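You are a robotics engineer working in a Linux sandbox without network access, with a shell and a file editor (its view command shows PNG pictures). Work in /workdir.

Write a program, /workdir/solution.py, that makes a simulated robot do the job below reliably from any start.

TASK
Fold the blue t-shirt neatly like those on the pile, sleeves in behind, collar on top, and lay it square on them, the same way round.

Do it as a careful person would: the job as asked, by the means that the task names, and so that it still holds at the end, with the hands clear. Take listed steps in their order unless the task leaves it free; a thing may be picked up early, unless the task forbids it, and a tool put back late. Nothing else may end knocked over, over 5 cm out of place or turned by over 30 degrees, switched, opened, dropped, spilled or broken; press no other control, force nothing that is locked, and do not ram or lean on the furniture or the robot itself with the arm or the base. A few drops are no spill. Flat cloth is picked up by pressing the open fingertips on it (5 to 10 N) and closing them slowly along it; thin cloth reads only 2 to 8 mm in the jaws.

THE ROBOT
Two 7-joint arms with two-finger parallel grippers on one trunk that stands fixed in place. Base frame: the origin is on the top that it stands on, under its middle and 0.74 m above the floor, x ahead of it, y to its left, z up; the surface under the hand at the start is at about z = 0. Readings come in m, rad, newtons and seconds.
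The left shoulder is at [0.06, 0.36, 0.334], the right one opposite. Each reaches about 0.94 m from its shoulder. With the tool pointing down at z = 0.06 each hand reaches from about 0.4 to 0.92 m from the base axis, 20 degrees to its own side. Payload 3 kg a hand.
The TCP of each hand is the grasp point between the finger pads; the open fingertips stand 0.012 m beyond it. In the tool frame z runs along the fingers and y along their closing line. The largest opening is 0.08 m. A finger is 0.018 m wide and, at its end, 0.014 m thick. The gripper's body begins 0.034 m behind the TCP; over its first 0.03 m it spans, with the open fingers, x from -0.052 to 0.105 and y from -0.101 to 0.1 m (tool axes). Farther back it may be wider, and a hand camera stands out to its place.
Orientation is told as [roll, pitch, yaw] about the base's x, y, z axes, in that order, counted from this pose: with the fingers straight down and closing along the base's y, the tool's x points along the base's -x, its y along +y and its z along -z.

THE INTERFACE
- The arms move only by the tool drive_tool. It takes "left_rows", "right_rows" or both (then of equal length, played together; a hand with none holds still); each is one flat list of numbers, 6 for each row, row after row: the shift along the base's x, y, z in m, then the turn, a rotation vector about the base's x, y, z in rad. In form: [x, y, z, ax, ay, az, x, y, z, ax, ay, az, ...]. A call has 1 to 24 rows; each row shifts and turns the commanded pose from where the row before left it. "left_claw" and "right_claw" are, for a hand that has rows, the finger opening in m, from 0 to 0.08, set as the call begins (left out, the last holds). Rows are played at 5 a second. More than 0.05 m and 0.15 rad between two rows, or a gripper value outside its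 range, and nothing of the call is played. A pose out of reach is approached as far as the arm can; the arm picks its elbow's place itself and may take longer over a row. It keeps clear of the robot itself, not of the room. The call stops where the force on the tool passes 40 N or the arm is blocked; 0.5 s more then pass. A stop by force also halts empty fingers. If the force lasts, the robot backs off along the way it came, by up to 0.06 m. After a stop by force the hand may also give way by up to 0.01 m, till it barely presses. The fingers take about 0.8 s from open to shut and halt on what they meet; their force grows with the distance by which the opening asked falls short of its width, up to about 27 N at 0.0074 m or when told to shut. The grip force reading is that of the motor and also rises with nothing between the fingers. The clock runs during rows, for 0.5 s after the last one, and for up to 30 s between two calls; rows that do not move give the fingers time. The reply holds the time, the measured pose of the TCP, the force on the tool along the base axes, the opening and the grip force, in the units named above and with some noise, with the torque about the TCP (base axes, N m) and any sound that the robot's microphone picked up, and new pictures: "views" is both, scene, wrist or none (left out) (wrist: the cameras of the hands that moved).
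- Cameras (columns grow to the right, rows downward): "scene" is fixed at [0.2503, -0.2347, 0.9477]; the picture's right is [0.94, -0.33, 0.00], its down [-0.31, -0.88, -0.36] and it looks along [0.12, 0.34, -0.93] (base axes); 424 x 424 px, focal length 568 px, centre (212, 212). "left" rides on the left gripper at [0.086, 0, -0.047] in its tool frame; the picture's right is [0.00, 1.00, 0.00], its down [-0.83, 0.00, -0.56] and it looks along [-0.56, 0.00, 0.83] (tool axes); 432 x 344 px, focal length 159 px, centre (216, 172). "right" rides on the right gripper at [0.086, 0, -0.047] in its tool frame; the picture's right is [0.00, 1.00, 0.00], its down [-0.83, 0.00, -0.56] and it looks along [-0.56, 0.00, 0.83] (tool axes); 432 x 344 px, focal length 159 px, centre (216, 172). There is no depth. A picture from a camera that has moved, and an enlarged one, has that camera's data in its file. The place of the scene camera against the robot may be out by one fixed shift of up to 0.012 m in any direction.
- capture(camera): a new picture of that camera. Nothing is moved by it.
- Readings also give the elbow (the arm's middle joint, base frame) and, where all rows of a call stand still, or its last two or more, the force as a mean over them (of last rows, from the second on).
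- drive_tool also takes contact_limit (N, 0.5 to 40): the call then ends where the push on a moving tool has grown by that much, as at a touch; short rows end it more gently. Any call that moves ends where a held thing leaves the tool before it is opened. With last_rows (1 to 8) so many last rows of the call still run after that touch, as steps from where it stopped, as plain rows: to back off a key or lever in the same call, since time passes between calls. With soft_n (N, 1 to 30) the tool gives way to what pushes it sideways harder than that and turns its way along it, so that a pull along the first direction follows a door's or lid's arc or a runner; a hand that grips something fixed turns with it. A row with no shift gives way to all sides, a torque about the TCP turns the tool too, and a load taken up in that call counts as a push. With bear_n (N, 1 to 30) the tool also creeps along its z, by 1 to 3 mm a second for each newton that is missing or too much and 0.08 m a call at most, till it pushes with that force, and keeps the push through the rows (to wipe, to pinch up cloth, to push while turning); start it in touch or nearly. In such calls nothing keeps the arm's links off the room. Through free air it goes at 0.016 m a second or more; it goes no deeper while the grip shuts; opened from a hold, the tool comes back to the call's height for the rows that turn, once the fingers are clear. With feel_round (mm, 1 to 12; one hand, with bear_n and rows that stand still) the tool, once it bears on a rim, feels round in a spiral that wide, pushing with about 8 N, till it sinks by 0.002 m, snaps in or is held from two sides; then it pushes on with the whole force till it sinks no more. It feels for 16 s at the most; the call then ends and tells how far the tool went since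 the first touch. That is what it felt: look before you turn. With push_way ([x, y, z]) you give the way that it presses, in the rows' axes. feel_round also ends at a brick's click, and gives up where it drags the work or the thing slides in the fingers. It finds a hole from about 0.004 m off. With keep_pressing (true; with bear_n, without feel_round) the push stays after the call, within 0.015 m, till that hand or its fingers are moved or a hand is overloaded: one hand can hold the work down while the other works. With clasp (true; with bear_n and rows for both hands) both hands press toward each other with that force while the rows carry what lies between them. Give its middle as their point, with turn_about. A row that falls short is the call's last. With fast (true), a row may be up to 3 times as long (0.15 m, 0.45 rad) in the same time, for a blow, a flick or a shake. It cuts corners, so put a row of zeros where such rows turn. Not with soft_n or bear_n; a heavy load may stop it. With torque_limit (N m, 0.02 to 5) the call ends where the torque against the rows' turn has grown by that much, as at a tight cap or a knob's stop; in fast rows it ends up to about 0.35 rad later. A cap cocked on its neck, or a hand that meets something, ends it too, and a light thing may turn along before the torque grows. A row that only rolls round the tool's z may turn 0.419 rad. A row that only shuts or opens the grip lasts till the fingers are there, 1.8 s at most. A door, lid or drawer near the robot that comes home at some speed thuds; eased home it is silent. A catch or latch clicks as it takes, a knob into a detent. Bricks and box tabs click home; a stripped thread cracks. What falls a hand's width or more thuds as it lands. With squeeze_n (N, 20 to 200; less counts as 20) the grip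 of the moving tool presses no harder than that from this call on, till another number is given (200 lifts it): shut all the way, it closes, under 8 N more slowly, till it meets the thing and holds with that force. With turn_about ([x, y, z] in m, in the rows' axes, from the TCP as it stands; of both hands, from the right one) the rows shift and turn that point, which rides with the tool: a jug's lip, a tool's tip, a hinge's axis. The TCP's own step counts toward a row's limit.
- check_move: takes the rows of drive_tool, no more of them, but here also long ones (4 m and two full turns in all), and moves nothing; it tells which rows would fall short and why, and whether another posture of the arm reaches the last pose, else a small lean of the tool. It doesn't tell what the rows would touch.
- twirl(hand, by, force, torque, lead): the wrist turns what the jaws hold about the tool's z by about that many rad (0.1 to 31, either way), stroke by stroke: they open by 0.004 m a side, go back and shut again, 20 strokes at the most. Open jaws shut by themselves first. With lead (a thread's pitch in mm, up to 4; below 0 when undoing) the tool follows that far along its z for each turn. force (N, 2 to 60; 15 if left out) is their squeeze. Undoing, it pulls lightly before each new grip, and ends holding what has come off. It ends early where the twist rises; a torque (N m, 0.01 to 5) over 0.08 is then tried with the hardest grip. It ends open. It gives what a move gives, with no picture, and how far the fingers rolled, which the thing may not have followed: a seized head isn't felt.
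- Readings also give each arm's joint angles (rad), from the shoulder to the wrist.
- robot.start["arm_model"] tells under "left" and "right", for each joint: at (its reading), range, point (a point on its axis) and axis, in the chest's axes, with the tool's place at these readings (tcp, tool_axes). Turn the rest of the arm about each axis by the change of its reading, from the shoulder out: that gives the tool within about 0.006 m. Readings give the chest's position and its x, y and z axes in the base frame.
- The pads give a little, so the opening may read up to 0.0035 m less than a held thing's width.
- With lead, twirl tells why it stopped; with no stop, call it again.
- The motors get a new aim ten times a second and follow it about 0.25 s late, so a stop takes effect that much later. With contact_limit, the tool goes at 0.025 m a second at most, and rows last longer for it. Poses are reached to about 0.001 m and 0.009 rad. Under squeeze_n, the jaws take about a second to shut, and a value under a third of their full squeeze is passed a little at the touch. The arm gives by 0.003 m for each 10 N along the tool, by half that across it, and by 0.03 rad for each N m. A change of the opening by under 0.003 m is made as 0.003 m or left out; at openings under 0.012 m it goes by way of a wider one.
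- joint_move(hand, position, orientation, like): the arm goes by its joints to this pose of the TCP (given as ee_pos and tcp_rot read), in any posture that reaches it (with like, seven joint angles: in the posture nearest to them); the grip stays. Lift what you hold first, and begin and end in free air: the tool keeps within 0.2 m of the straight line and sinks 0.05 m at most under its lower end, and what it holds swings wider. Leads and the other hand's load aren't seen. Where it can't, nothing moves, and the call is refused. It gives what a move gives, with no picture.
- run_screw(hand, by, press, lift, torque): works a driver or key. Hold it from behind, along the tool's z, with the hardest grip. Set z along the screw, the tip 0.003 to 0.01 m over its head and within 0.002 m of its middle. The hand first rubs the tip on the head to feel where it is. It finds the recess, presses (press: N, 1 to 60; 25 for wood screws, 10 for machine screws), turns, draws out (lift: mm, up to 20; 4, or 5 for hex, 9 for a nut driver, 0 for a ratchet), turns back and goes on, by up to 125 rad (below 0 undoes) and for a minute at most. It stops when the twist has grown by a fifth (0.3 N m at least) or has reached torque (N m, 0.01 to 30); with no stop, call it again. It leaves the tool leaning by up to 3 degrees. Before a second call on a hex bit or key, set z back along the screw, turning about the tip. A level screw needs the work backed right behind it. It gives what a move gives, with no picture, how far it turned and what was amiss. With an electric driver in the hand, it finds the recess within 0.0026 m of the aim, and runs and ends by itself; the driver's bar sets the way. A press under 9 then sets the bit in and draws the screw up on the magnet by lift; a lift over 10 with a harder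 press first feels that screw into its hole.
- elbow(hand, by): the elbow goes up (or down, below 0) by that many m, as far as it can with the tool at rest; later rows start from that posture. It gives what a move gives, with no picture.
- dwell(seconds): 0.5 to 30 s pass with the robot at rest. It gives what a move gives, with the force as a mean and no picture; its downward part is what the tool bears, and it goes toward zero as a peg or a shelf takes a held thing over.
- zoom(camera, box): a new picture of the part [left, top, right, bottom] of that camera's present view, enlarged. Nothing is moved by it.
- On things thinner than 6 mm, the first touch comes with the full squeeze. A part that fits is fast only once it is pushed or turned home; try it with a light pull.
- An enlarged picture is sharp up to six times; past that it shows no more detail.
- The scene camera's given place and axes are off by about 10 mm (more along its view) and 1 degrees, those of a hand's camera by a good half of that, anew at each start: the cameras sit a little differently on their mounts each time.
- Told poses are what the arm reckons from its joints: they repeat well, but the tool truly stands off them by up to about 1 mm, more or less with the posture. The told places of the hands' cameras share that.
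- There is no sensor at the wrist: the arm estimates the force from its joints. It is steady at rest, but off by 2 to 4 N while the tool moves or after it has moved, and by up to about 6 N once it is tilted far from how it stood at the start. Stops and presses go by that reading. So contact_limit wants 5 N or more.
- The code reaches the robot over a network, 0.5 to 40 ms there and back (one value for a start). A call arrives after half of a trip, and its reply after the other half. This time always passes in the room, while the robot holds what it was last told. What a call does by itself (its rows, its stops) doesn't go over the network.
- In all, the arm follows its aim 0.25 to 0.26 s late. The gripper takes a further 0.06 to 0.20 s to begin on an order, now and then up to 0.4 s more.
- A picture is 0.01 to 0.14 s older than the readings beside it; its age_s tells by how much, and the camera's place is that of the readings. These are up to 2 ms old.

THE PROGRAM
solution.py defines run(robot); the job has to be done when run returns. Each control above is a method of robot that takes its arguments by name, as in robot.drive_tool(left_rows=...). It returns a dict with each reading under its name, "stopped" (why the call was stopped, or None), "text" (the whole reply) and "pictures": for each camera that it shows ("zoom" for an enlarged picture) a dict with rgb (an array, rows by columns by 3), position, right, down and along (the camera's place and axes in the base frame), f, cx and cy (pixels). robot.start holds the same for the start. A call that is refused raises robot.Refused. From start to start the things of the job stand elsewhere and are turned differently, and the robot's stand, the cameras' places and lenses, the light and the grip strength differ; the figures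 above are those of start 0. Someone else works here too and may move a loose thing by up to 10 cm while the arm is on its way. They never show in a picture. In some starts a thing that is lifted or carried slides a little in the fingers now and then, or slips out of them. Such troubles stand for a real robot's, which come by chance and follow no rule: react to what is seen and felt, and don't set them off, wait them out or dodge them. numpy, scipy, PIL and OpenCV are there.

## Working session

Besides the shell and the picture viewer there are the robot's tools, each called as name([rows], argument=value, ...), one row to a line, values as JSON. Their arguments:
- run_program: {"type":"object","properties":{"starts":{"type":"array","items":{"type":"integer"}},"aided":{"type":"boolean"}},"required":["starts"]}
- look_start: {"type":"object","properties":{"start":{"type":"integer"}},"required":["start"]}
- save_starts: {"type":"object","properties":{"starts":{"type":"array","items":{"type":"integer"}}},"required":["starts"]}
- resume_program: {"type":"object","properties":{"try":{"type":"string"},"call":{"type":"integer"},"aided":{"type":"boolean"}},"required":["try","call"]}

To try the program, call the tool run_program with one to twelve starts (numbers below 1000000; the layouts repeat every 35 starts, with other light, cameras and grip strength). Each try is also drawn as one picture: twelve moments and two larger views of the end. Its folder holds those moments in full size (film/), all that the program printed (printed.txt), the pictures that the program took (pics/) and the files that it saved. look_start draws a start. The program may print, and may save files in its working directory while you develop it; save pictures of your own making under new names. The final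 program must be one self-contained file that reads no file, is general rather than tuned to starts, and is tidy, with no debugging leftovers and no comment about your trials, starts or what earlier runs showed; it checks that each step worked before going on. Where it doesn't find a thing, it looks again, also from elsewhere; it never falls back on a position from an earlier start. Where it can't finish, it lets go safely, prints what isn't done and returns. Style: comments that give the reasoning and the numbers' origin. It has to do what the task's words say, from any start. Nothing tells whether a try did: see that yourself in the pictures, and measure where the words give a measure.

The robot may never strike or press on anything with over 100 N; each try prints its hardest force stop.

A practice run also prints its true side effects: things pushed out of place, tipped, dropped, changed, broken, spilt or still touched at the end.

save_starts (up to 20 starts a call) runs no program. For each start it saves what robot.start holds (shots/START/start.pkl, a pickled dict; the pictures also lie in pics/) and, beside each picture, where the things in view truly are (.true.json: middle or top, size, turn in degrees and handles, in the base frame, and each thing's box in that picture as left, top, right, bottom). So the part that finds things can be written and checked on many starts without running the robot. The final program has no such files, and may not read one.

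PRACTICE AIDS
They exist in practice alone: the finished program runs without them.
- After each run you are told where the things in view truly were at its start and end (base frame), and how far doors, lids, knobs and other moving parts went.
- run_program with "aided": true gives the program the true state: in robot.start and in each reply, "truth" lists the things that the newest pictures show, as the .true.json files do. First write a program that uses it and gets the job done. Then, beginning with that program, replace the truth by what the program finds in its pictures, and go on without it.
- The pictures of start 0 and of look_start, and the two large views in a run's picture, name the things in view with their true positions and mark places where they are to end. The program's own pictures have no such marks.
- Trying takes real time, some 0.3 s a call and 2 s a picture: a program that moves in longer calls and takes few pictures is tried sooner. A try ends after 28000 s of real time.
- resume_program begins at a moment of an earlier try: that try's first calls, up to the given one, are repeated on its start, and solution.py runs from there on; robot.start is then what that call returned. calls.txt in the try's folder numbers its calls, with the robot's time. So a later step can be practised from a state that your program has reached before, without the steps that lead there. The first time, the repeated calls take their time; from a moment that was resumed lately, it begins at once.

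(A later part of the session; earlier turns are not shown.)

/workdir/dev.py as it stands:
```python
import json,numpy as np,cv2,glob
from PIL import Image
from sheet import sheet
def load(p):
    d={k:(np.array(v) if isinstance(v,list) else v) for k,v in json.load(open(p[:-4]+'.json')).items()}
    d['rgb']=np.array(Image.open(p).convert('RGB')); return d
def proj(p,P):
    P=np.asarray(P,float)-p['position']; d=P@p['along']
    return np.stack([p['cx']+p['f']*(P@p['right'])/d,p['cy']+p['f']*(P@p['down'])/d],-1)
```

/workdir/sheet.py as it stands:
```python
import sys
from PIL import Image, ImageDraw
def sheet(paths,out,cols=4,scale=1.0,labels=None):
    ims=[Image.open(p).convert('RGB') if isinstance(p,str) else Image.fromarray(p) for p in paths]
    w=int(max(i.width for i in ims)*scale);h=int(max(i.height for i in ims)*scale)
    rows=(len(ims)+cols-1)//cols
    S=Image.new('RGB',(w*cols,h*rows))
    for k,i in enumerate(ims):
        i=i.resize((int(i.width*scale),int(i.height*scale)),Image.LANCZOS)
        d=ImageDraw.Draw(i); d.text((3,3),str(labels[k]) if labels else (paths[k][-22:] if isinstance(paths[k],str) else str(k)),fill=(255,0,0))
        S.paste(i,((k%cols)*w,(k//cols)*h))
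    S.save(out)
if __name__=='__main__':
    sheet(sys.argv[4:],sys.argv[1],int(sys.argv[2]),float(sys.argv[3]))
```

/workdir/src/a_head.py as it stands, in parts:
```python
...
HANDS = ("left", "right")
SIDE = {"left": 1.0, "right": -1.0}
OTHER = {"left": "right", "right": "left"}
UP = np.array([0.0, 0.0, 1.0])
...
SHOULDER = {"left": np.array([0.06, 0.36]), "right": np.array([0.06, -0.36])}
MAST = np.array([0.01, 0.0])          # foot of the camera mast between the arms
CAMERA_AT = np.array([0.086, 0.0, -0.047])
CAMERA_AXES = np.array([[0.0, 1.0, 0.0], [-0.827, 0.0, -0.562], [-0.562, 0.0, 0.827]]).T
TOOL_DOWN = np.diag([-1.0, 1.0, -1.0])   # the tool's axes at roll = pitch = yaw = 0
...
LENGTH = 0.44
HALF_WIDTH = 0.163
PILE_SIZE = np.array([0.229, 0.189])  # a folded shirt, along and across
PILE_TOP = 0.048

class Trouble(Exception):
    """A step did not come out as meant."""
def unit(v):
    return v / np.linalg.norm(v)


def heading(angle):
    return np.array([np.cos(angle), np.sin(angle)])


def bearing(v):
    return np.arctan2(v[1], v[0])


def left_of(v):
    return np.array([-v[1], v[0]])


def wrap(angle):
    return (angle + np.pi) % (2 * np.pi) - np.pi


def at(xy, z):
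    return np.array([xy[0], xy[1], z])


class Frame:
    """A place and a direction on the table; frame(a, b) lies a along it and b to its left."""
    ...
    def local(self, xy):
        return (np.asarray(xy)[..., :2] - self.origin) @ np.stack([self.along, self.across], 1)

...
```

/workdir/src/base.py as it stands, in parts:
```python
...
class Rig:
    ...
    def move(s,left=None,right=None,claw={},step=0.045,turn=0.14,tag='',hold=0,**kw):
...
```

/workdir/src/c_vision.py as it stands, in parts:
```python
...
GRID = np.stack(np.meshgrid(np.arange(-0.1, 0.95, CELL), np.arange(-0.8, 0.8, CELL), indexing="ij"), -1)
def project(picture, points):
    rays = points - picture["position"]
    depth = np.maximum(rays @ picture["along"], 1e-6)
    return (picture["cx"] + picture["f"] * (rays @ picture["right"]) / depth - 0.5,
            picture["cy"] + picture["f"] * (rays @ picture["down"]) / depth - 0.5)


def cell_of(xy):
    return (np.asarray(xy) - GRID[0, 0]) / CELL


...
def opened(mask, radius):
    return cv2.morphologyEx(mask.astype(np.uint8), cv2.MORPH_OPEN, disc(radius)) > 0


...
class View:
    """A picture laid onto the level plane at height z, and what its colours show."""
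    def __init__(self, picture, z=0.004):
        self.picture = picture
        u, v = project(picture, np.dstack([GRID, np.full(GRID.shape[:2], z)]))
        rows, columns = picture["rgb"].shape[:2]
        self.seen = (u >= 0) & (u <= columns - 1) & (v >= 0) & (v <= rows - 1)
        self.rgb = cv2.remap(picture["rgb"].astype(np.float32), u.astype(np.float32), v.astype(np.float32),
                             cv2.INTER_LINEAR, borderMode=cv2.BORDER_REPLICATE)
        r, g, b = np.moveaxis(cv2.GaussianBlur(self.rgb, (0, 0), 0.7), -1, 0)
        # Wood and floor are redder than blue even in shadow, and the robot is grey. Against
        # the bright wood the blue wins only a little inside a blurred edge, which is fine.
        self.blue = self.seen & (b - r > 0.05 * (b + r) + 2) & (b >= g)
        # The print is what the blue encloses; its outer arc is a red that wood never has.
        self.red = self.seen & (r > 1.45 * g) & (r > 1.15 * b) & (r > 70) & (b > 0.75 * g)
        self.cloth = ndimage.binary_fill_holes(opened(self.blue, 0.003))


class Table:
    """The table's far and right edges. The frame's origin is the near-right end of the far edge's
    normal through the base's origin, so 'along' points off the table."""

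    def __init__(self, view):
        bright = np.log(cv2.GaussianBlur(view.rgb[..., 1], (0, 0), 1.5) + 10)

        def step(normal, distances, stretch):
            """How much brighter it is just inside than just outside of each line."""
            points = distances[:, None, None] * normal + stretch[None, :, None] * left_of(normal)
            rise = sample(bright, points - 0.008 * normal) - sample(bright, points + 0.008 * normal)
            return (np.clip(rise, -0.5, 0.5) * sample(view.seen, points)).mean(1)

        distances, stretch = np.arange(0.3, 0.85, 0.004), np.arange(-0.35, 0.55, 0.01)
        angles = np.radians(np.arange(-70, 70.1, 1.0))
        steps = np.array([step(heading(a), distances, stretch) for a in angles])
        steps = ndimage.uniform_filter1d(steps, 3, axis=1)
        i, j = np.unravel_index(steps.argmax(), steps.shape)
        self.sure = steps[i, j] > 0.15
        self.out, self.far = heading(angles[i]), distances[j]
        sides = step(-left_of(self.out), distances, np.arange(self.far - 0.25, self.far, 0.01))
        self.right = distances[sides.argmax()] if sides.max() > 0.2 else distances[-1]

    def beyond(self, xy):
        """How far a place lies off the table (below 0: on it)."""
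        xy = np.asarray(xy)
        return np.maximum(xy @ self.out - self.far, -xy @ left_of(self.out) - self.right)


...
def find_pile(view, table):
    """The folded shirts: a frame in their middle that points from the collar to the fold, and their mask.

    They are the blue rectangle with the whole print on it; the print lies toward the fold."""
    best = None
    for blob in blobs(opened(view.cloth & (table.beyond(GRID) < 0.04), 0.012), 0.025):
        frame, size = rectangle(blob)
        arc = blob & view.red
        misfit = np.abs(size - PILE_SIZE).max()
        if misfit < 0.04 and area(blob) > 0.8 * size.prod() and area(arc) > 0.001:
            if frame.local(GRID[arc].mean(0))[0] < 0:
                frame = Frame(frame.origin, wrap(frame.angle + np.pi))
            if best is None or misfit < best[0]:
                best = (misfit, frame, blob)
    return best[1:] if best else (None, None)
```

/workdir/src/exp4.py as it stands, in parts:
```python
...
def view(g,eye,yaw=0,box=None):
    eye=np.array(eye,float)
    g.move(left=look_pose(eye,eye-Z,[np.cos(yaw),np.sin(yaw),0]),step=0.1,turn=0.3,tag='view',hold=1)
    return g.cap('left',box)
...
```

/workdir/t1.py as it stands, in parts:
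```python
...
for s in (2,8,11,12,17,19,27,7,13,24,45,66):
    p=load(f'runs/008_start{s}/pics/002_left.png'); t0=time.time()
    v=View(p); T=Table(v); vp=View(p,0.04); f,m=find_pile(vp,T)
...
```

View /workdir/runs/007_start30/film/07_29s.png

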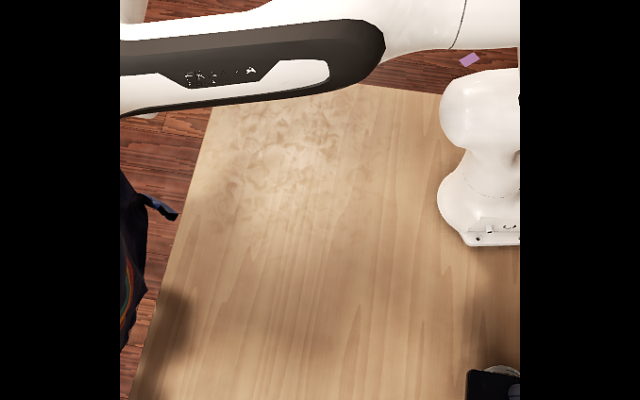

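```bash
cd /workdir; cat > src/b_arms.py <<'E'
# ---------------------------------------------------------------- arms

def lean(hand, position):
    """The tilt (a level rotation vector) that keeps a place in reach: the wrist gives way outward
    close to its own shoulder and to the mast, and stays behind at full stretch."""
    xy, z = position[:2], position[2]
    radius = np.linalg.norm(xy - SHOULDER[hand])
    nearest = np.interp(z, [0.03, 0.13], [0.20, 0.31])
    farthest = 0.07 + np.sqrt(0.70 ** 2 - min(abs(z - 0.124), 0.6) ** 2)
    outward = max(nearest - radius, 0) / 0.24 - max(radius - farthest, 0) / 0.19
    off_mast = max(np.interp(z, [0.03, 0.13], [0.12, 0.22]) - np.linalg.norm(xy - MAST), 0) / 0.24
    wrist = outward * unit(xy - SHOULDER[hand]) + off_mast * unit(xy - MAST)
    return left_of(wrist) * 0.75 / max(np.linalg.norm(wrist), 0.75)


def way(position, yaw=None, tilt=(0.0, 0.0)):
    """A waypoint: the TCP's place, its yaw (None keeps it) and a tilt on top of the lean."""
    return np.r_[position, np.nan if yaw is None else yaw, tilt]


def orientation(hand, waypoint, leaning=True):
    tilt = waypoint[4:] + (lean(hand, waypoint[:3]) if leaning else 0.0)
    return Rotation.from_rotvec(np.r_[tilt, 0.0]) * Rotation.from_rotvec(waypoint[3] * UP)


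def wrist_yaw(hand, xy, yaw):
    """The same yaw, give or take whole turns, nearest to the middle of the last joint's range."""
    middle = bearing(xy - SHOULDER[hand]) - SIDE[hand] * np.pi / 4
    return middle + wrap(yaw - middle)


def yaws_for(places, pair=None):
    """Yaws that turn the hands' cameras away from each other; the jaws then close across the pair."""
    pair = bearing(places["left"] - places["right"]) if pair is None else pair
    return {hand: wrist_yaw(hand, places[hand], pair + np.pi * (hand == "left")) for hand in HANDS}


class Arms:
    """Moves through waypoints, and the readings after the last move."""

    def __init__(self, robot):
        self.robot = robot
        self.yaw = {hand: robot.start[hand + "_tcp_rot"][2] for hand in HANDS}
        self.read(robot.start)

    def read(self, reply):
        self.position = {hand: np.array(reply[hand + "_ee_pos"]) for hand in HANDS}
        self.rotation = {hand: Rotation.from_euler("xyz", reply[hand + "_tcp_rot"]) for hand in HANDS}
        self.force = {hand: np.array(reply[hand + "_ft_force"]) for hand in HANDS}
        self.opening = {hand: reply[hand + "_opening"] for hand in HANDS}
        for hand in HANDS:
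            _, _, z, w = self.rotation[hand].as_quat()
            self.yaw[hand] += wrap(2 * np.arctan2(z, w) - self.yaw[hand])

    def here(self, hand, leaning=True):
        tilt = (self.rotation[hand] * Rotation.from_rotvec(-self.yaw[hand] * UP)).as_rotvec()[:2]
        return way(self.position[hand], self.yaw[hand], tilt - (lean(hand, self.position[hand]) if leaning else 0.0))

    def rows(self, paths, step, leaning):
        """Rows through the waypoints; the hands pass their waypoints together."""
        last = {hand: self.here(hand, leaning) for hand in paths}
        turned = dict(self.rotation)
        rows = {hand: [] for hand in paths}
        for k in range(max(map(len, paths.values()))):
            goal = {hand: path[min(k, len(path) - 1)] for hand, path in paths.items()}
            goal = {hand: np.where(np.isnan(goal[hand]), last[hand], goal[hand]) for hand in paths}
            # A row may turn three radians for each metre that it may shift; up to 0.45 rad in fast rows.
            count = max(max(np.linalg.norm((goal[hand] - last[hand])[:3]) / step,
                            np.linalg.norm((goal[hand] - last[hand])[3:]) / min(6 * step, 0.33)) for hand in paths)
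            count = max(int(np.ceil(count - 0.01)), 1)
            for hand in paths:
                for point in np.linspace(last[hand], goal[hand], count + 1)[1:]:
                    rotation = orientation(hand, point, leaning)
                    turn = (rotation * turned[hand].inv()).as_rotvec()
                    parts = int(np.linalg.norm(turn) > 0.44)
                    turn *= 0.44 / np.linalg.norm(turn) if parts else 1.0
                    rows[hand].append(np.r_[(goal[hand] - last[hand])[:3] / count, turn])
                    turned[hand] = Rotation.from_rotvec(turn) * turned[hand]
            last = goal
        return {hand: np.array(rows[hand]) for hand in paths}, last

    def drive(self, rows, claw=None):
        for first in range(0, len(next(iter(rows.values()))), 24):
            part = {hand: rows[hand][first:first + 24] for hand in rows}
            order = {hand + "_rows": part[hand].ravel().tolist() for hand in rows}
            if claw is not None:
                order.update({hand + "_claw": claw for hand in rows})
            if any((np.linalg.norm(p.reshape(-1, 2, 3), axis=2) > [0.0499, 0.149]).any() for p in part.values()):
                order["fast"] = True
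            reply = self.robot.drive_tool(**order)
            self.read(reply)
            log_move(self, reply)
            if reply["stopped"]:
                raise Trouble(reply["stopped"])

    def go(self, paths, step=0.045, claw=None, leaning=True, within=0.012):
        """Moves the hands through their waypoints, by `step` metres a row at the most."""
        rows, goal = self.rows(paths, step, leaning)
        self.drive(rows, claw)
        for hand in paths:
            if np.linalg.norm(self.position[hand] - goal[hand][:3]) > within:
                raise Trouble(f"the {hand} hand fell short of {goal[hand][:3].round(2)}")

    def reaches(self, hand, waypoint, leaning=True):
        turn = (orientation(hand, waypoint, leaning) * self.rotation[hand].inv()).as_rotvec()
        row = np.r_[waypoint[:3] - self.position[hand], turn]
        return "fall short" not in self.robot.check_move(**{hand + "_rows": row.tolist()})["text"]

    def set_jaws(self, opening, hands=HANDS):
        self.drive({hand: np.zeros((1, 6)) for hand in hands}, opening)

    def holds(self, hand):
        """Empty jaws read 0; a single layer of this cloth reads about a millimetre."""
        return 0.0006 < self.opening[hand] < 0.03


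E
python3 - <<'E'
s=open('/workdir/src/c_vision.py').read()
s=s.replace('''        # The print is what the blue encloses; its outer arc is a red that wood never has.
        self.red = self.seen & (r > 1.45 * g) & (r > 1.15 * b) & (r > 70) & (b > 0.75 * g)
        self.cloth = ndimage.binary_fill_holes(opened(self.blue, 0.003))
''','''        self.blue &= (np.linalg.norm(GRID - MAST, axis=-1) > 0.075) & (GRID[..., 0] > 0.02)
        self.cloth = ndimage.binary_fill_holes(opened(self.blue, 0.003))
        # The print's red and yellow arcs are what is warm within the blue.
        self.arcs = self.cloth & (r - b > 0.15 * (r + b))
''').replace("arc = blob & view.red","arc = blob & view.arcs")
s=s.replace('''    """The table's far and right edges. The frame's origin is the near-right end of the far edge's
    normal through the base's origin, so 'along' points off the table."""''','''    """The table's far and right edges: the lines where the bright wood ends."""''')
s=s.replace("    return best[1:] if best else (None, None)\n","    return best[1:] if best else (None, None)\n")
s+='''class Eye:
    """The left hand's camera, looking straight down. Its told place and axes are some 5 mm and half
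    a degree out, which would miss a corner; a few views of one landmark measure that error."""

    def __init__(self, arms):
        self.arms = arms
        self.error = np.zeros(6)      # a turn and a shift in the camera's own axes

    def goto(self, xy, height, yaw=0.0):
        # The camera looks 34 degrees off the fingers, so the tool pitches by as much.
        tilt = np.arcsin(-CAMERA_AXES[0, 2]) * left_of(heading(yaw))
        pose = way(at(xy, height), yaw, tilt)
        pose[:3] -= orientation("left", pose, False).apply(TOOL_DOWN @ CAMERA_AT)
        return pose

    def corrected(self, picture, error):
        axes = np.stack([picture[key] for key in ("right", "down", "along")], 1)
        true_axes = axes @ Rotation.from_rotvec(error[:3]).as_matrix()
        return dict(picture, position=picture["position"] + axes @ error[3:],
                    right=true_axes[:, 0], down=true_axes[:, 1], along=true_axes[:, 2])

    def picture(self, hand="left", region=None):
        """A picture, enlarged on the points of `region` if these are given."""
        robot = self.arms.robot
        picture = robot.capture(camera=hand)["pictures"][hand] if region is None else None
        if region is not None:
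            lens = robot.start["pictures"][hand]
            tool = self.arms.rotation[hand].as_matrix() @ TOOL_DOWN
            axes = tool @ CAMERA_AXES
            u, v = project(dict(lens, position=self.arms.position[hand] + tool @ CAMERA_AT,
                                right=axes[:, 0], down=axes[:, 1], along=axes[:, 2]), region)
            rows, columns = lens["rgb"].shape[:2]
            box = np.clip([u.min(), v.min(), u.max(), v.max()], [0, 0, 40, 40], [columns - 40, rows - 40, columns, rows])
            picture = robot.zoom(camera=hand, box=[int(b) for b in box])["pictures"]["zoom"]
        picture = {key: np.asarray(value) if isinstance(value, list) else value for key, value in picture.items()}
        return self.corrected(picture, self.error) if hand == "left" else picture

    def calibrate(self, sightings):
        """Sightings are pairs of a picture and the place where it shows the same point of the pile's top."""
        pixels = [project(picture, at(xy, PILE_TOP)) for picture, xy in sightings]

        def misfit(x):
            seen = [np.subtract(project(self.corrected(picture, x[:6]), at(x[6:], PILE_TOP)), pixel) / picture["f"]
                    for (picture, _), pixel in zip(sightings, pixels)]
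            # A sighting is good to 0.001 rad; the mount to 0.01 rad and 0.005 m.
            return np.r_[np.ravel(seen) / 0.001, x[:3] / 0.01, x[3:6] / 0.005]

        fit = least_squares(misfit, np.r_[np.zeros(6), np.median([xy for _, xy in sightings], 0)], loss="soft_l1", x_scale=0.01)
        self.error = fit.x[:6]
        log("calibration", fit.x.round(4), fit.fun.round(1))


def square(xy, half, z=0.0):
    return np.array([at(xy + half * np.array([i, j]), z) for i in (-1, 1) for j in (-1, 1)])


'''
open('/workdir/src/c_vision.py','w').write(s)
E
cat > src/z_dev.py <<'E'
import os, time, json
np.set_printoptions(precision=3,suppress=True,linewidth=200)
_LOG=open('log.txt','a'); _T0=time.time()
try: START=int(os.getcwd().split('start')[-1].split('_')[0])
except ValueError: START=-1
def log(*a): print(*a,file=_LOG,flush=True)
def log_move(arms,r):
    log(f"[{time.time()-_T0:5.0f} {r['clock']:5.1f}]",r['stopped'] or '',*[f"| {h[0]} {arms.position[h]} y{np.degrees(arms.yaw[h]):.0f} F{arms.force[h].round(1)} o{arms.opening[h]*1000:.1f}" for h in HANDS])
    if 'short' in r['text']: log('   TEXT',r['text'][:400].replace('\n',' / '))
E
cat > t2.py <<'E'
from dev import *
import os; os.chdir('/tmp')
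exec(''.join(open('/workdir/src/'+f).read() for f in('a_head.py','b_arms.py','c_vision.py','z_dev.py'))); os.chdir('/workdir')
E
cat > t3.py <<'E'
from t2 import *
ims=[]
for f in ('007_start30/pics/008','007_start20/pics/008','007_start34/pics/008','007_start22/pics/008','007_start15/pics/008','007_start32/pics/009','007_start30/pics/022','007_start20/pics/021'):
    v=View(load('runs/'+f+'_zoom.png'))
    im=cv2.resize(v.rgb.astype('u1'),None,fx=2,fy=2,interpolation=cv2.INTER_LINEAR); m=np.kron(v.cloth,np.ones((2,2)))>0; a=np.kron(v.arcs,np.ones((2,2)))>0
    im[m&~ndimage.binary_erosion(m)]=(0,255,0); im[a&~ndimage.binary_erosion(a)]=(255,255,255)
    ims.append(im[230:760,480:1250][::-1,::-1])
sheet(ims,'/tmp/a.png',3,0.7)
E
python3 t3.py
```

```text
(no output)
```

View /tmp/a.png

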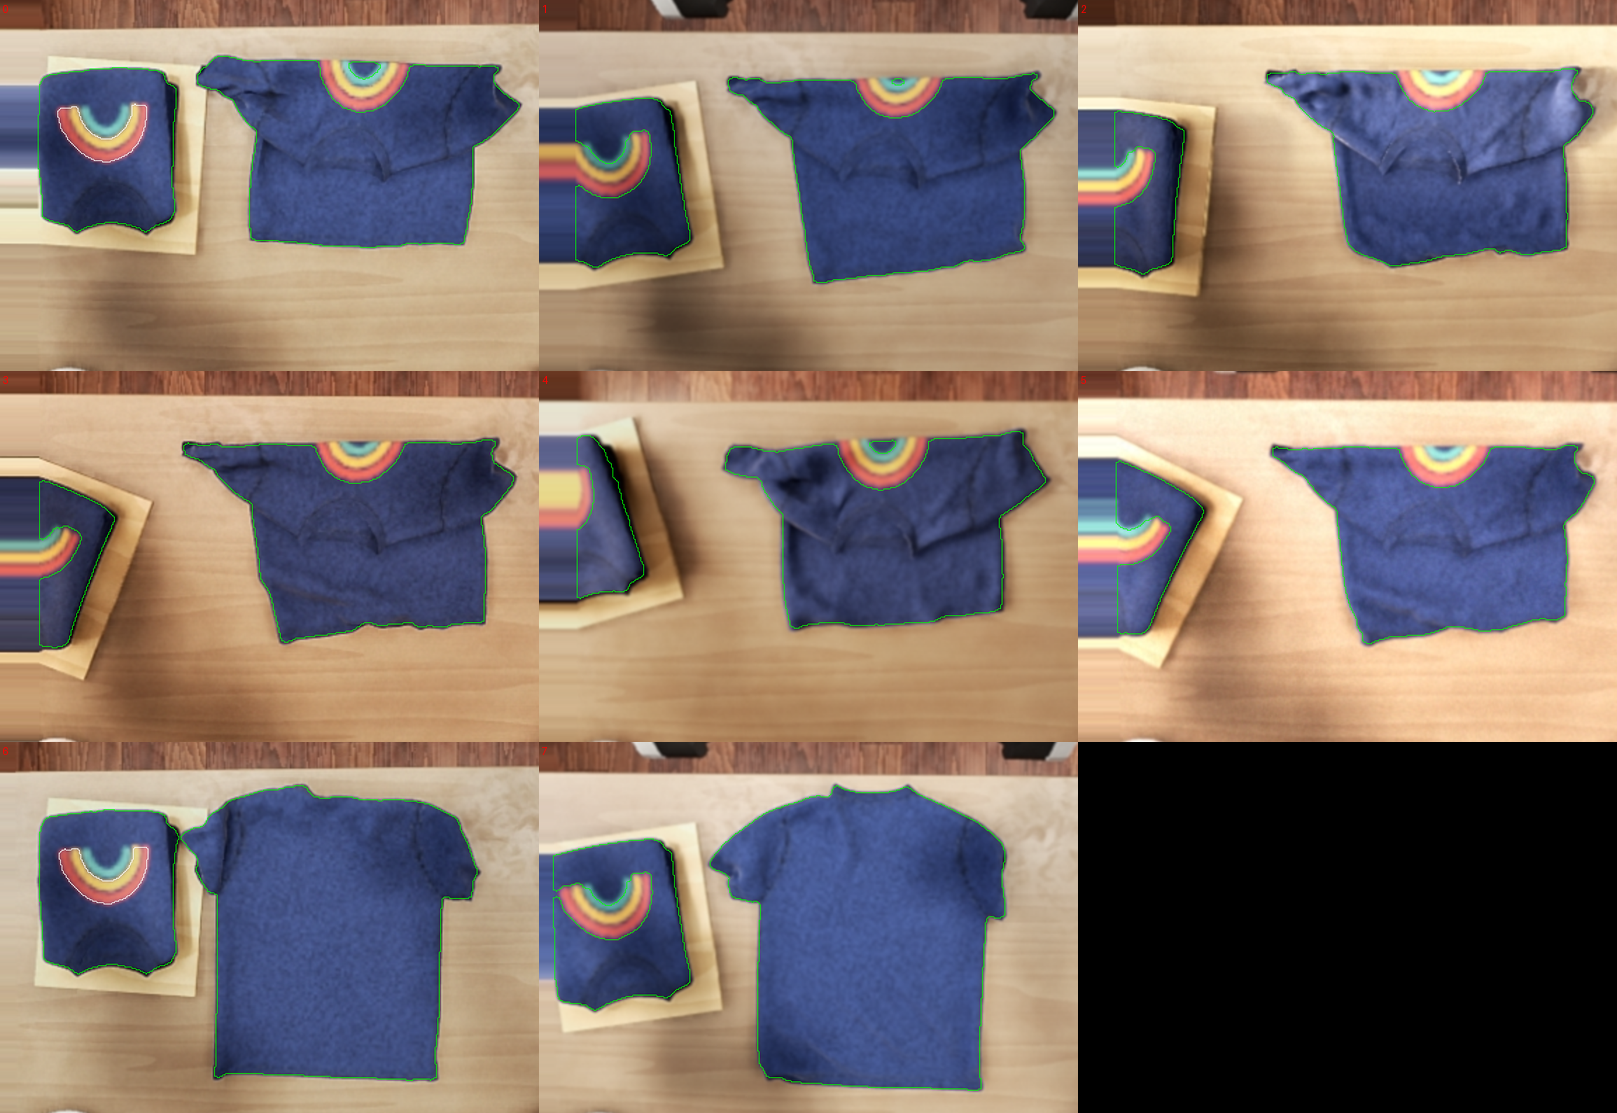

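```bash
cd /workdir; python3 - <<'E'
s=open('src/b_arms.py').read()
s=s.replace('''def orientation(hand, waypoint, leaning=True):
    tilt = waypoint[4:] + (lean(hand, waypoint[:3]) if leaning else 0.0)
    return Rotation.from_rotvec(np.r_[tilt, 0.0]) * Rotation.from_rotvec(waypoint[3] * UP)
''','''def turned_by(yaw, tilt):
    return Rotation.from_rotvec(np.r_[tilt, 0.0]) * Rotation.from_rotvec(yaw * UP)


def orientation(hand, waypoint):
    return turned_by(waypoint[3], waypoint[4:] + lean(hand, waypoint[:3]))
''')
s=s.replace("def here(self, hand, leaning=True)","def here(self, hand)").replace("tilt - (lean(hand, self.position[hand]) if leaning else 0.0)","tilt - lean(hand, self.position[hand])")
s=s.replace(", leaning=True","").replace(", leaning)",")")
s=s.replace('''                    parts = int(np.linalg.norm(turn) > 0.44)
                    turn *= 0.44 / np.linalg.norm(turn) if parts else 1.0
''','''                    turn *= 0.44 / max(np.linalg.norm(turn), 0.44)
''')
open('src/b_arms.py','w').write(s)
s=open('src/c_vision.py').read()
s=s.replace('''    def goto(self, xy, height, yaw=0.0):
        # The camera looks 34 degrees off the fingers, so the tool pitches by as much.
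        tilt = np.arcsin(-CAMERA_AXES[0, 2]) * left_of(heading(yaw))
        pose = way(at(xy, height), yaw, tilt)
        pose[:3] -= orientation("left", pose, False).apply(TOOL_DOWN @ CAMERA_AT)
        return pose
''','''    @staticmethod
    def over(xy, height, yaw=0.0):
        """The waypoint that puts the camera there. It looks 34 degrees off the fingers, so the tool pitches by as much."""
        tilt = np.arcsin(-CAMERA_AXES[0, 2]) * left_of(heading(yaw))
        position = at(xy, height) - turned_by(yaw, tilt).apply(TOOL_DOWN @ CAMERA_AT)
        return way(position, yaw, tilt - lean("left", position))
''')
open('src/c_vision.py','w').write(s)
E
cat > src/d_plan.py <<'E'
# ---------------------------------------------------------------- where to work

def excess(v):
    """The cost of overstepping a limit by v metres, with a mild wish for 5 cm to spare."""
    return np.maximum(v, 0) ** 2 + 0.02 * np.maximum(v + 0.05, 0) ** 2


def distance(xy, place):
    return np.linalg.norm(xy - place, axis=-1)


class Room:
    """The free part of the table, and the search for a place on it for each step."""

    ORIGINS = np.stack(np.meshgrid(np.arange(0.08, 0.55, 0.01), np.arange(-0.35, 0.25, 0.01)), -1).reshape(-1, 2)

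    def __init__(self, table, pile):
        self.table, self.pile = table, pile

    def off_pile(self, xy):
        """How far a place is from the pile (below 0: on it)."""
        out = np.abs(self.pile.local(xy)) - PILE_SIZE / 2
        return np.linalg.norm(np.maximum(out, 0), axis=-1) + np.minimum(out.max(-1), 0)

    def cloth(self, xy):
        """The cost of cloth lying there. The board under the pile shows 2 cm all round."""
        cost = excess(self.table.beyond(xy) + 0.005) + excess(0.025 - self.off_pile(xy))
        return cost + excess(0.07 - distance(xy, MAST)) + sum(excess(0.11 - distance(xy, s)) for s in SHOULDER.values())

    def hand(self, hand, xy):
        """The cost of a hand passing there."""
        radius = distance(xy, SHOULDER[hand])
        across = np.minimum(0.2 - xy[..., 0], -SIDE[hand] * xy[..., 1])     # the forearm must clear the mast
        return 4 * (excess(0.225 - radius) + excess(radius - 0.76) + excess(0.17 - distance(xy, MAST))
                    + excess(0.3 - distance(xy, SHOULDER[OTHER[hand]])) + excess(across))

    def pinch(self, hand, xy):
        return self.hand(hand, xy) + 4 * (excess(self.table.beyond(xy) + 0.04) + excess(0.07 - self.off_pile(xy)))

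    def best(self, cost, angles, liked):
        """The frame with the least cost. `cost` gets a frame that stands for all origins at once."""
        found = []
        for angle in np.radians(angles):
            costs = cost(Frame(self.ORIGINS, angle)) + 3e-4 * (angle - np.radians(liked)) ** 2
            found.append((costs.min(), Frame(self.ORIGINS[costs.argmin()], angle)))
        return min(found, key=lambda pair: pair[0])

    def for_spreading(self):
        """The middle of the hem, pointing the way that the hands go on laying."""
        def cost(f):
            return sum(self.pinch(hand, f(0.0, s * 0.16)) + 0.5 * self.hand(hand, f(-0.03, s * 0.217))
                       + self.hand(hand, f(0.25, s * 0.217)) + self.cloth(f(0.1, s * 0.17))
                       + 0.3 * self.cloth(f(0.27, s * 0.17)) for hand, s in SIDE.items())
        return self.best(cost, range(-30, 31, 5), 0)[1]

    def for_laying_flat(self):
        """The top of the collar, pointing to the hem, and how long the shirt may lie."""
        def cost(f, length):
            total = self.pinch("right", f(0.05, -FOLD)) + self.pinch("left", f(length - 0.02, -FOLD))
            total += 2 * self.cloth(f(length, -HALF_WIDTH)) + self.cloth(f(0.0)) + 0.05 * (LENGTH - length) ** 2
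            for hand, s in SIDE.items():
                total += self.hand(hand, f(0.0, s * 0.152)) + self.hand(hand, f(length, s * 0.152))
                total += 0.3 * self.cloth(f(0.15, s * 0.22)) + 0.3 * self.cloth(f(length, s * HALF_WIDTH))
            return total
        found = [self.best(lambda f: cost(f, length), range(-10, 61, 5), 0) + (length,)
                 for length in (LENGTH, 0.37, 0.33, 0.29)]
        return min(found, key=lambda triple: triple[0])[1:]

    def for_strip(self):
        """The middle of the shirt with its sides folded in, pointing from the collar to the hem."""
        def cost(f):
            total = self.pinch("left", f(0.0, 0.07)) + self.pinch("right", f(0.0, -0.07))
            for hand, s in SIDE.items():
                total += self.hand(hand, f(s * 0.2, 0.135)) + self.hand(hand, f(s * 0.2, -FOLD))
                total += excess(0.06 - self.off_pile(f(s * 0.2, -FOLD)))
                total += sum(2 * self.cloth(f(s * a, b)) for a in (0.1, 0.225) for b in (-0.1, 0.1))
            return total
        return self.best(cost, range(0, 96, 5), 20)[1]


E
sed -i 's/^PILE_TOP = 0.048/PILE_TOP = 0.048\nFOLD = 0.092                          # the side folds, from the middle line/' src/a_head.py
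cat > t4.py <<'E'
exec(open('t2.py').read().replace("'z_dev.py'","'d_plan.py','z_dev.py'"))
import time
ims=[]
for s in (2,8,11,12,17,19,27,7,13,24,45,66):
    p=load(f'runs/008_start{s}/pics/002_left.png')
    v=View(p); T=Table(v); f,m=find_pile(View(p,0.04),T); R=Room(T,f); t0=time.time()
    a=R.for_spreading(); b,L=R.for_laying_flat(); c=R.for_strip()
    print(s,a,'|',b,L,'|',c,round(time.time()-t0,1))
    im=v.rgb.astype('u1').copy()
    def poly(F,pts,col): cv2.polylines(im,[np.array([cell_of(F(*q))[::-1] for q in pts]).astype('i4')],True,col,2)
    poly(a,[(0,.163),(.277,.163),(.277,-.163),(0,-.163)],(255,255,255))
    poly(b,[(0,.06),(.075,.175),(.15,.23),(.2,.163),(L,.163),(L,-.163),(.2,-.163),(.15,-.23),(.075,-.175),(0,-.06)],(0,255,0))
    poly(c,[(.222,.095),(.222,-.095),(-.222,-.095),(-.222,.095)],(255,0,0))
    ims.append(im[::-1,::-1][120:,130:680])
sheet(ims,'/tmp/a.png',4,0.7)
E
python3 t4.py
```

```text
2 (0.360, 0.220) at 0 deg | (0.170, -0.010) at 20 deg 0.33 | (0.350, -0.090) at 45 deg 0.5
8 (0.330, 0.240) at 0 deg | (0.170, 0.000) at 25 deg 0.37 | (0.330, -0.030) at 60 deg 0.5
11 (0.320, 0.240) at -5 deg | (0.260, 0.190) at -10 deg 0.33 | (0.350, -0.060) at 50 deg 0.5
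12 (0.340, 0.240) at 0 deg | (0.180, 0.000) at 25 deg 0.37 | (0.350, -0.040) at 55 deg 0.5
17 (0.340, 0.240) at 0 deg | (0.170, 0.000) at 25 deg 0.29 | (0.340, -0.070) at 50 deg 0.5
19 (0.340, 0.210) at -5 deg | (0.170, -0.010) at 20 deg 0.37 | (0.370, -0.090) at 45 deg 0.5
27 (0.350, 0.230) at -5 deg | (0.150, 0.000) at 20 deg 0.33 | (0.330, -0.080) at 50 deg 0.5
7 (0.310, -0.260) at 5 deg | (0.180, 0.000) at 10 deg 0.37 | (0.450, -0.280) at 85 deg 0.5
13 (0.220, -0.050) at 20 deg | (0.170, 0.000) at -10 deg 0.33 | (0.380, -0.050) at 95 deg 0.5
24 (0.320, -0.290) at 0 deg | (0.140, -0.010) at 10 deg 0.44 | (0.460, -0.270) at 85 deg 0.5
45 (0.320, -0.270) at 5 deg | (0.220, 0.020) at -10 deg 0.37 | (0.390, -0.060) at 50 deg 0.5
66 (0.260, -0.070) at 15 deg | (0.170, 0.000) at -10 deg 0.37 | (0.360, -0.030) at 60 deg 0.5
```

View /tmp/a.png

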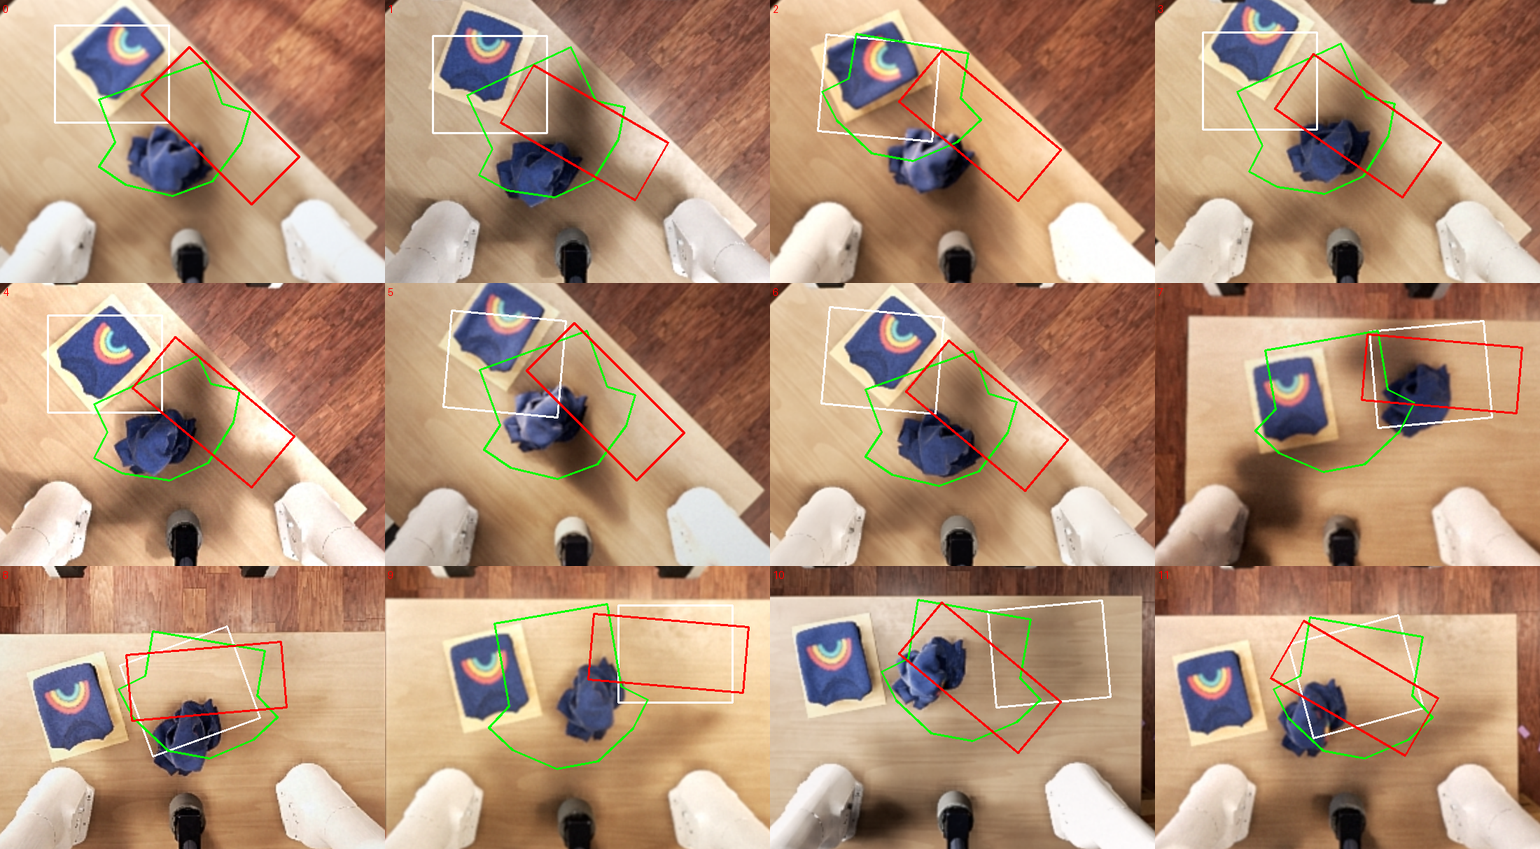

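```bash
cd /workdir; python3 - <<'E'
s=open('src/d_plan.py').read()
a=s.index('    def cloth(self, xy):'); b=s.index('    def best(')
s=s[:a]+'''    def cloth(self, xy):
        """The cost of cloth lying there. The board under the pile shows 2 cm all round."""
        cost = excess(self.table.beyond(xy) + 0.005) + excess(0.025 - self.off_pile(xy))
        return cost + excess(0.06 - distance(xy, MAST)) + sum(excess(0.11 - distance(xy, s)) for s in SHOULDER.values())

    def patch(self, frame, start, end, half):
        """The mean cost of a rectangle of cloth."""
        return np.mean([self.cloth(frame(a, b)) for a in np.linspace(start, end, 4) for b in np.linspace(-half, half, 4)], 0)

    def hand(self, hand, xy, nearest=0.17):
        """The cost of a hand passing there; it can lean to come that near to its shoulder."""
        radius = distance(xy, SHOULDER[hand])
        across = np.minimum(0.2 - xy[..., 0], -SIDE[hand] * xy[..., 1])     # the forearm must clear the mast
        return 3 * (excess(nearest - radius) + excess(radius - 0.76) + excess(0.16 - distance(xy, MAST))
                    + excess(0.3 - distance(xy, SHOULDER[OTHER[hand]])) + excess(across))

    def pinch(self, hand, xy):
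        return self.hand(hand, xy, 0.215) + 3 * (excess(self.table.beyond(xy) + 0.04) + excess(0.07 - self.off_pile(xy)))

'''+s[b:]
s=s.replace('''            return sum(self.pinch(hand, f(0.0, s * 0.16)) + 0.5 * self.hand(hand, f(-0.03, s * 0.217))
                       + self.hand(hand, f(0.25, s * 0.217)) + self.cloth(f(0.1, s * 0.17))
                       + 0.3 * self.cloth(f(0.27, s * 0.17)) for hand, s in SIDE.items())''','''            total = 4 * self.patch(f, 0.0, 0.12, 0.17) + 2 * self.patch(f, 0.12, 0.27, 0.2)
            for hand, s in SIDE.items():
                total += self.pinch(hand, f(0.0, s * 0.16))
                total += self.hand(hand, f(-0.03, s * 0.217)) + self.hand(hand, f(0.25, s * 0.217))
            return total''')
s=s.replace('''            total += 2 * self.cloth(f(length, -HALF_WIDTH)) + self.cloth(f(0.0)) + 0.05 * (LENGTH - length) ** 2
''','''            total += 2 * self.cloth(f(length, -HALF_WIDTH)) + 0.1 * (LENGTH - length) ** 2
            total += 6 * self.patch(f, 0.0, length, HALF_WIDTH)
''').replace("                total += 0.3 * self.cloth(f(0.15, s * 0.22)) + 0.3 * self.cloth(f(length, s * HALF_WIDTH))\n","                total += 0.5 * self.cloth(f(0.15, s * 0.22))\n")
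s=s.replace('''            total = self.pinch("left", f(0.0, 0.07)) + self.pinch("right", f(0.0, -0.07))
''','''            total = self.pinch("left", f(0.0, 0.07)) + self.pinch("right", f(0.0, -0.07))
            total += 40 * self.patch(f, -0.225, 0.225, 0.1)
''').replace('''self.hand(hand, f(s * 0.2, -FOLD))
''','''self.hand(hand, f(s * 0.2, -FOLD), 0.21)
''').replace("                total += sum(2 * self.cloth(f(s * a, b)) for a in (0.1, 0.225) for b in (-0.1, 0.1))\n","")
s=s.replace("np.arange(0.08, 0.55, 0.01), np.arange(-0.35, 0.25, 0.01)","np.arange(0.08, 0.5, 0.01), np.arange(-0.3, 0.15, 0.01)")
open('src/d_plan.py','w').write(s)
E
python3 t4.py
```

```text
2 (0.200, -0.010) at 25 deg | (0.090, 0.010) at 15 deg 0.37 | (0.300, -0.080) at 55 deg 0.8
8 (0.200, -0.010) at 25 deg | (0.090, 0.010) at 15 deg 0.37 | (0.300, -0.060) at 60 deg 0.8
11 (0.220, -0.010) at 30 deg | (0.080, 0.010) at 15 deg 0.37 | (0.300, -0.080) at 55 deg 0.8
12 (0.230, 0.000) at 30 deg | (0.080, 0.010) at 15 deg 0.44 | (0.310, -0.050) at 60 deg 0.8
17 (0.200, -0.010) at 25 deg | (0.080, 0.010) at 20 deg 0.37 | (0.280, -0.060) at 60 deg 0.8
19 (0.230, -0.020) at 20 deg | (0.120, 0.000) at 15 deg 0.37 | (0.350, -0.100) at 50 deg 0.9
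27 (0.180, -0.010) at 20 deg | (0.080, 0.010) at 15 deg 0.37 | (0.280, -0.080) at 60 deg 0.8
7 (0.300, -0.250) at 5 deg | (0.090, -0.040) at -10 deg 0.44 | (0.440, -0.260) at 80 deg 0.8
13 (0.220, -0.050) at 10 deg | (0.120, -0.020) at -10 deg 0.37 | (0.310, -0.070) at 60 deg 0.9
24 (0.310, -0.280) at 0 deg | (0.100, -0.020) at -5 deg 0.44 | (0.370, -0.130) at 45 deg 0.9
45 (0.290, -0.050) at 0 deg | (0.140, -0.010) at -5 deg 0.44 | (0.360, -0.090) at 50 deg 0.9
66 (0.260, -0.040) at 5 deg | (0.110, -0.020) at -10 deg 0.44 | (0.330, -0.060) at 60 deg 1.0
```

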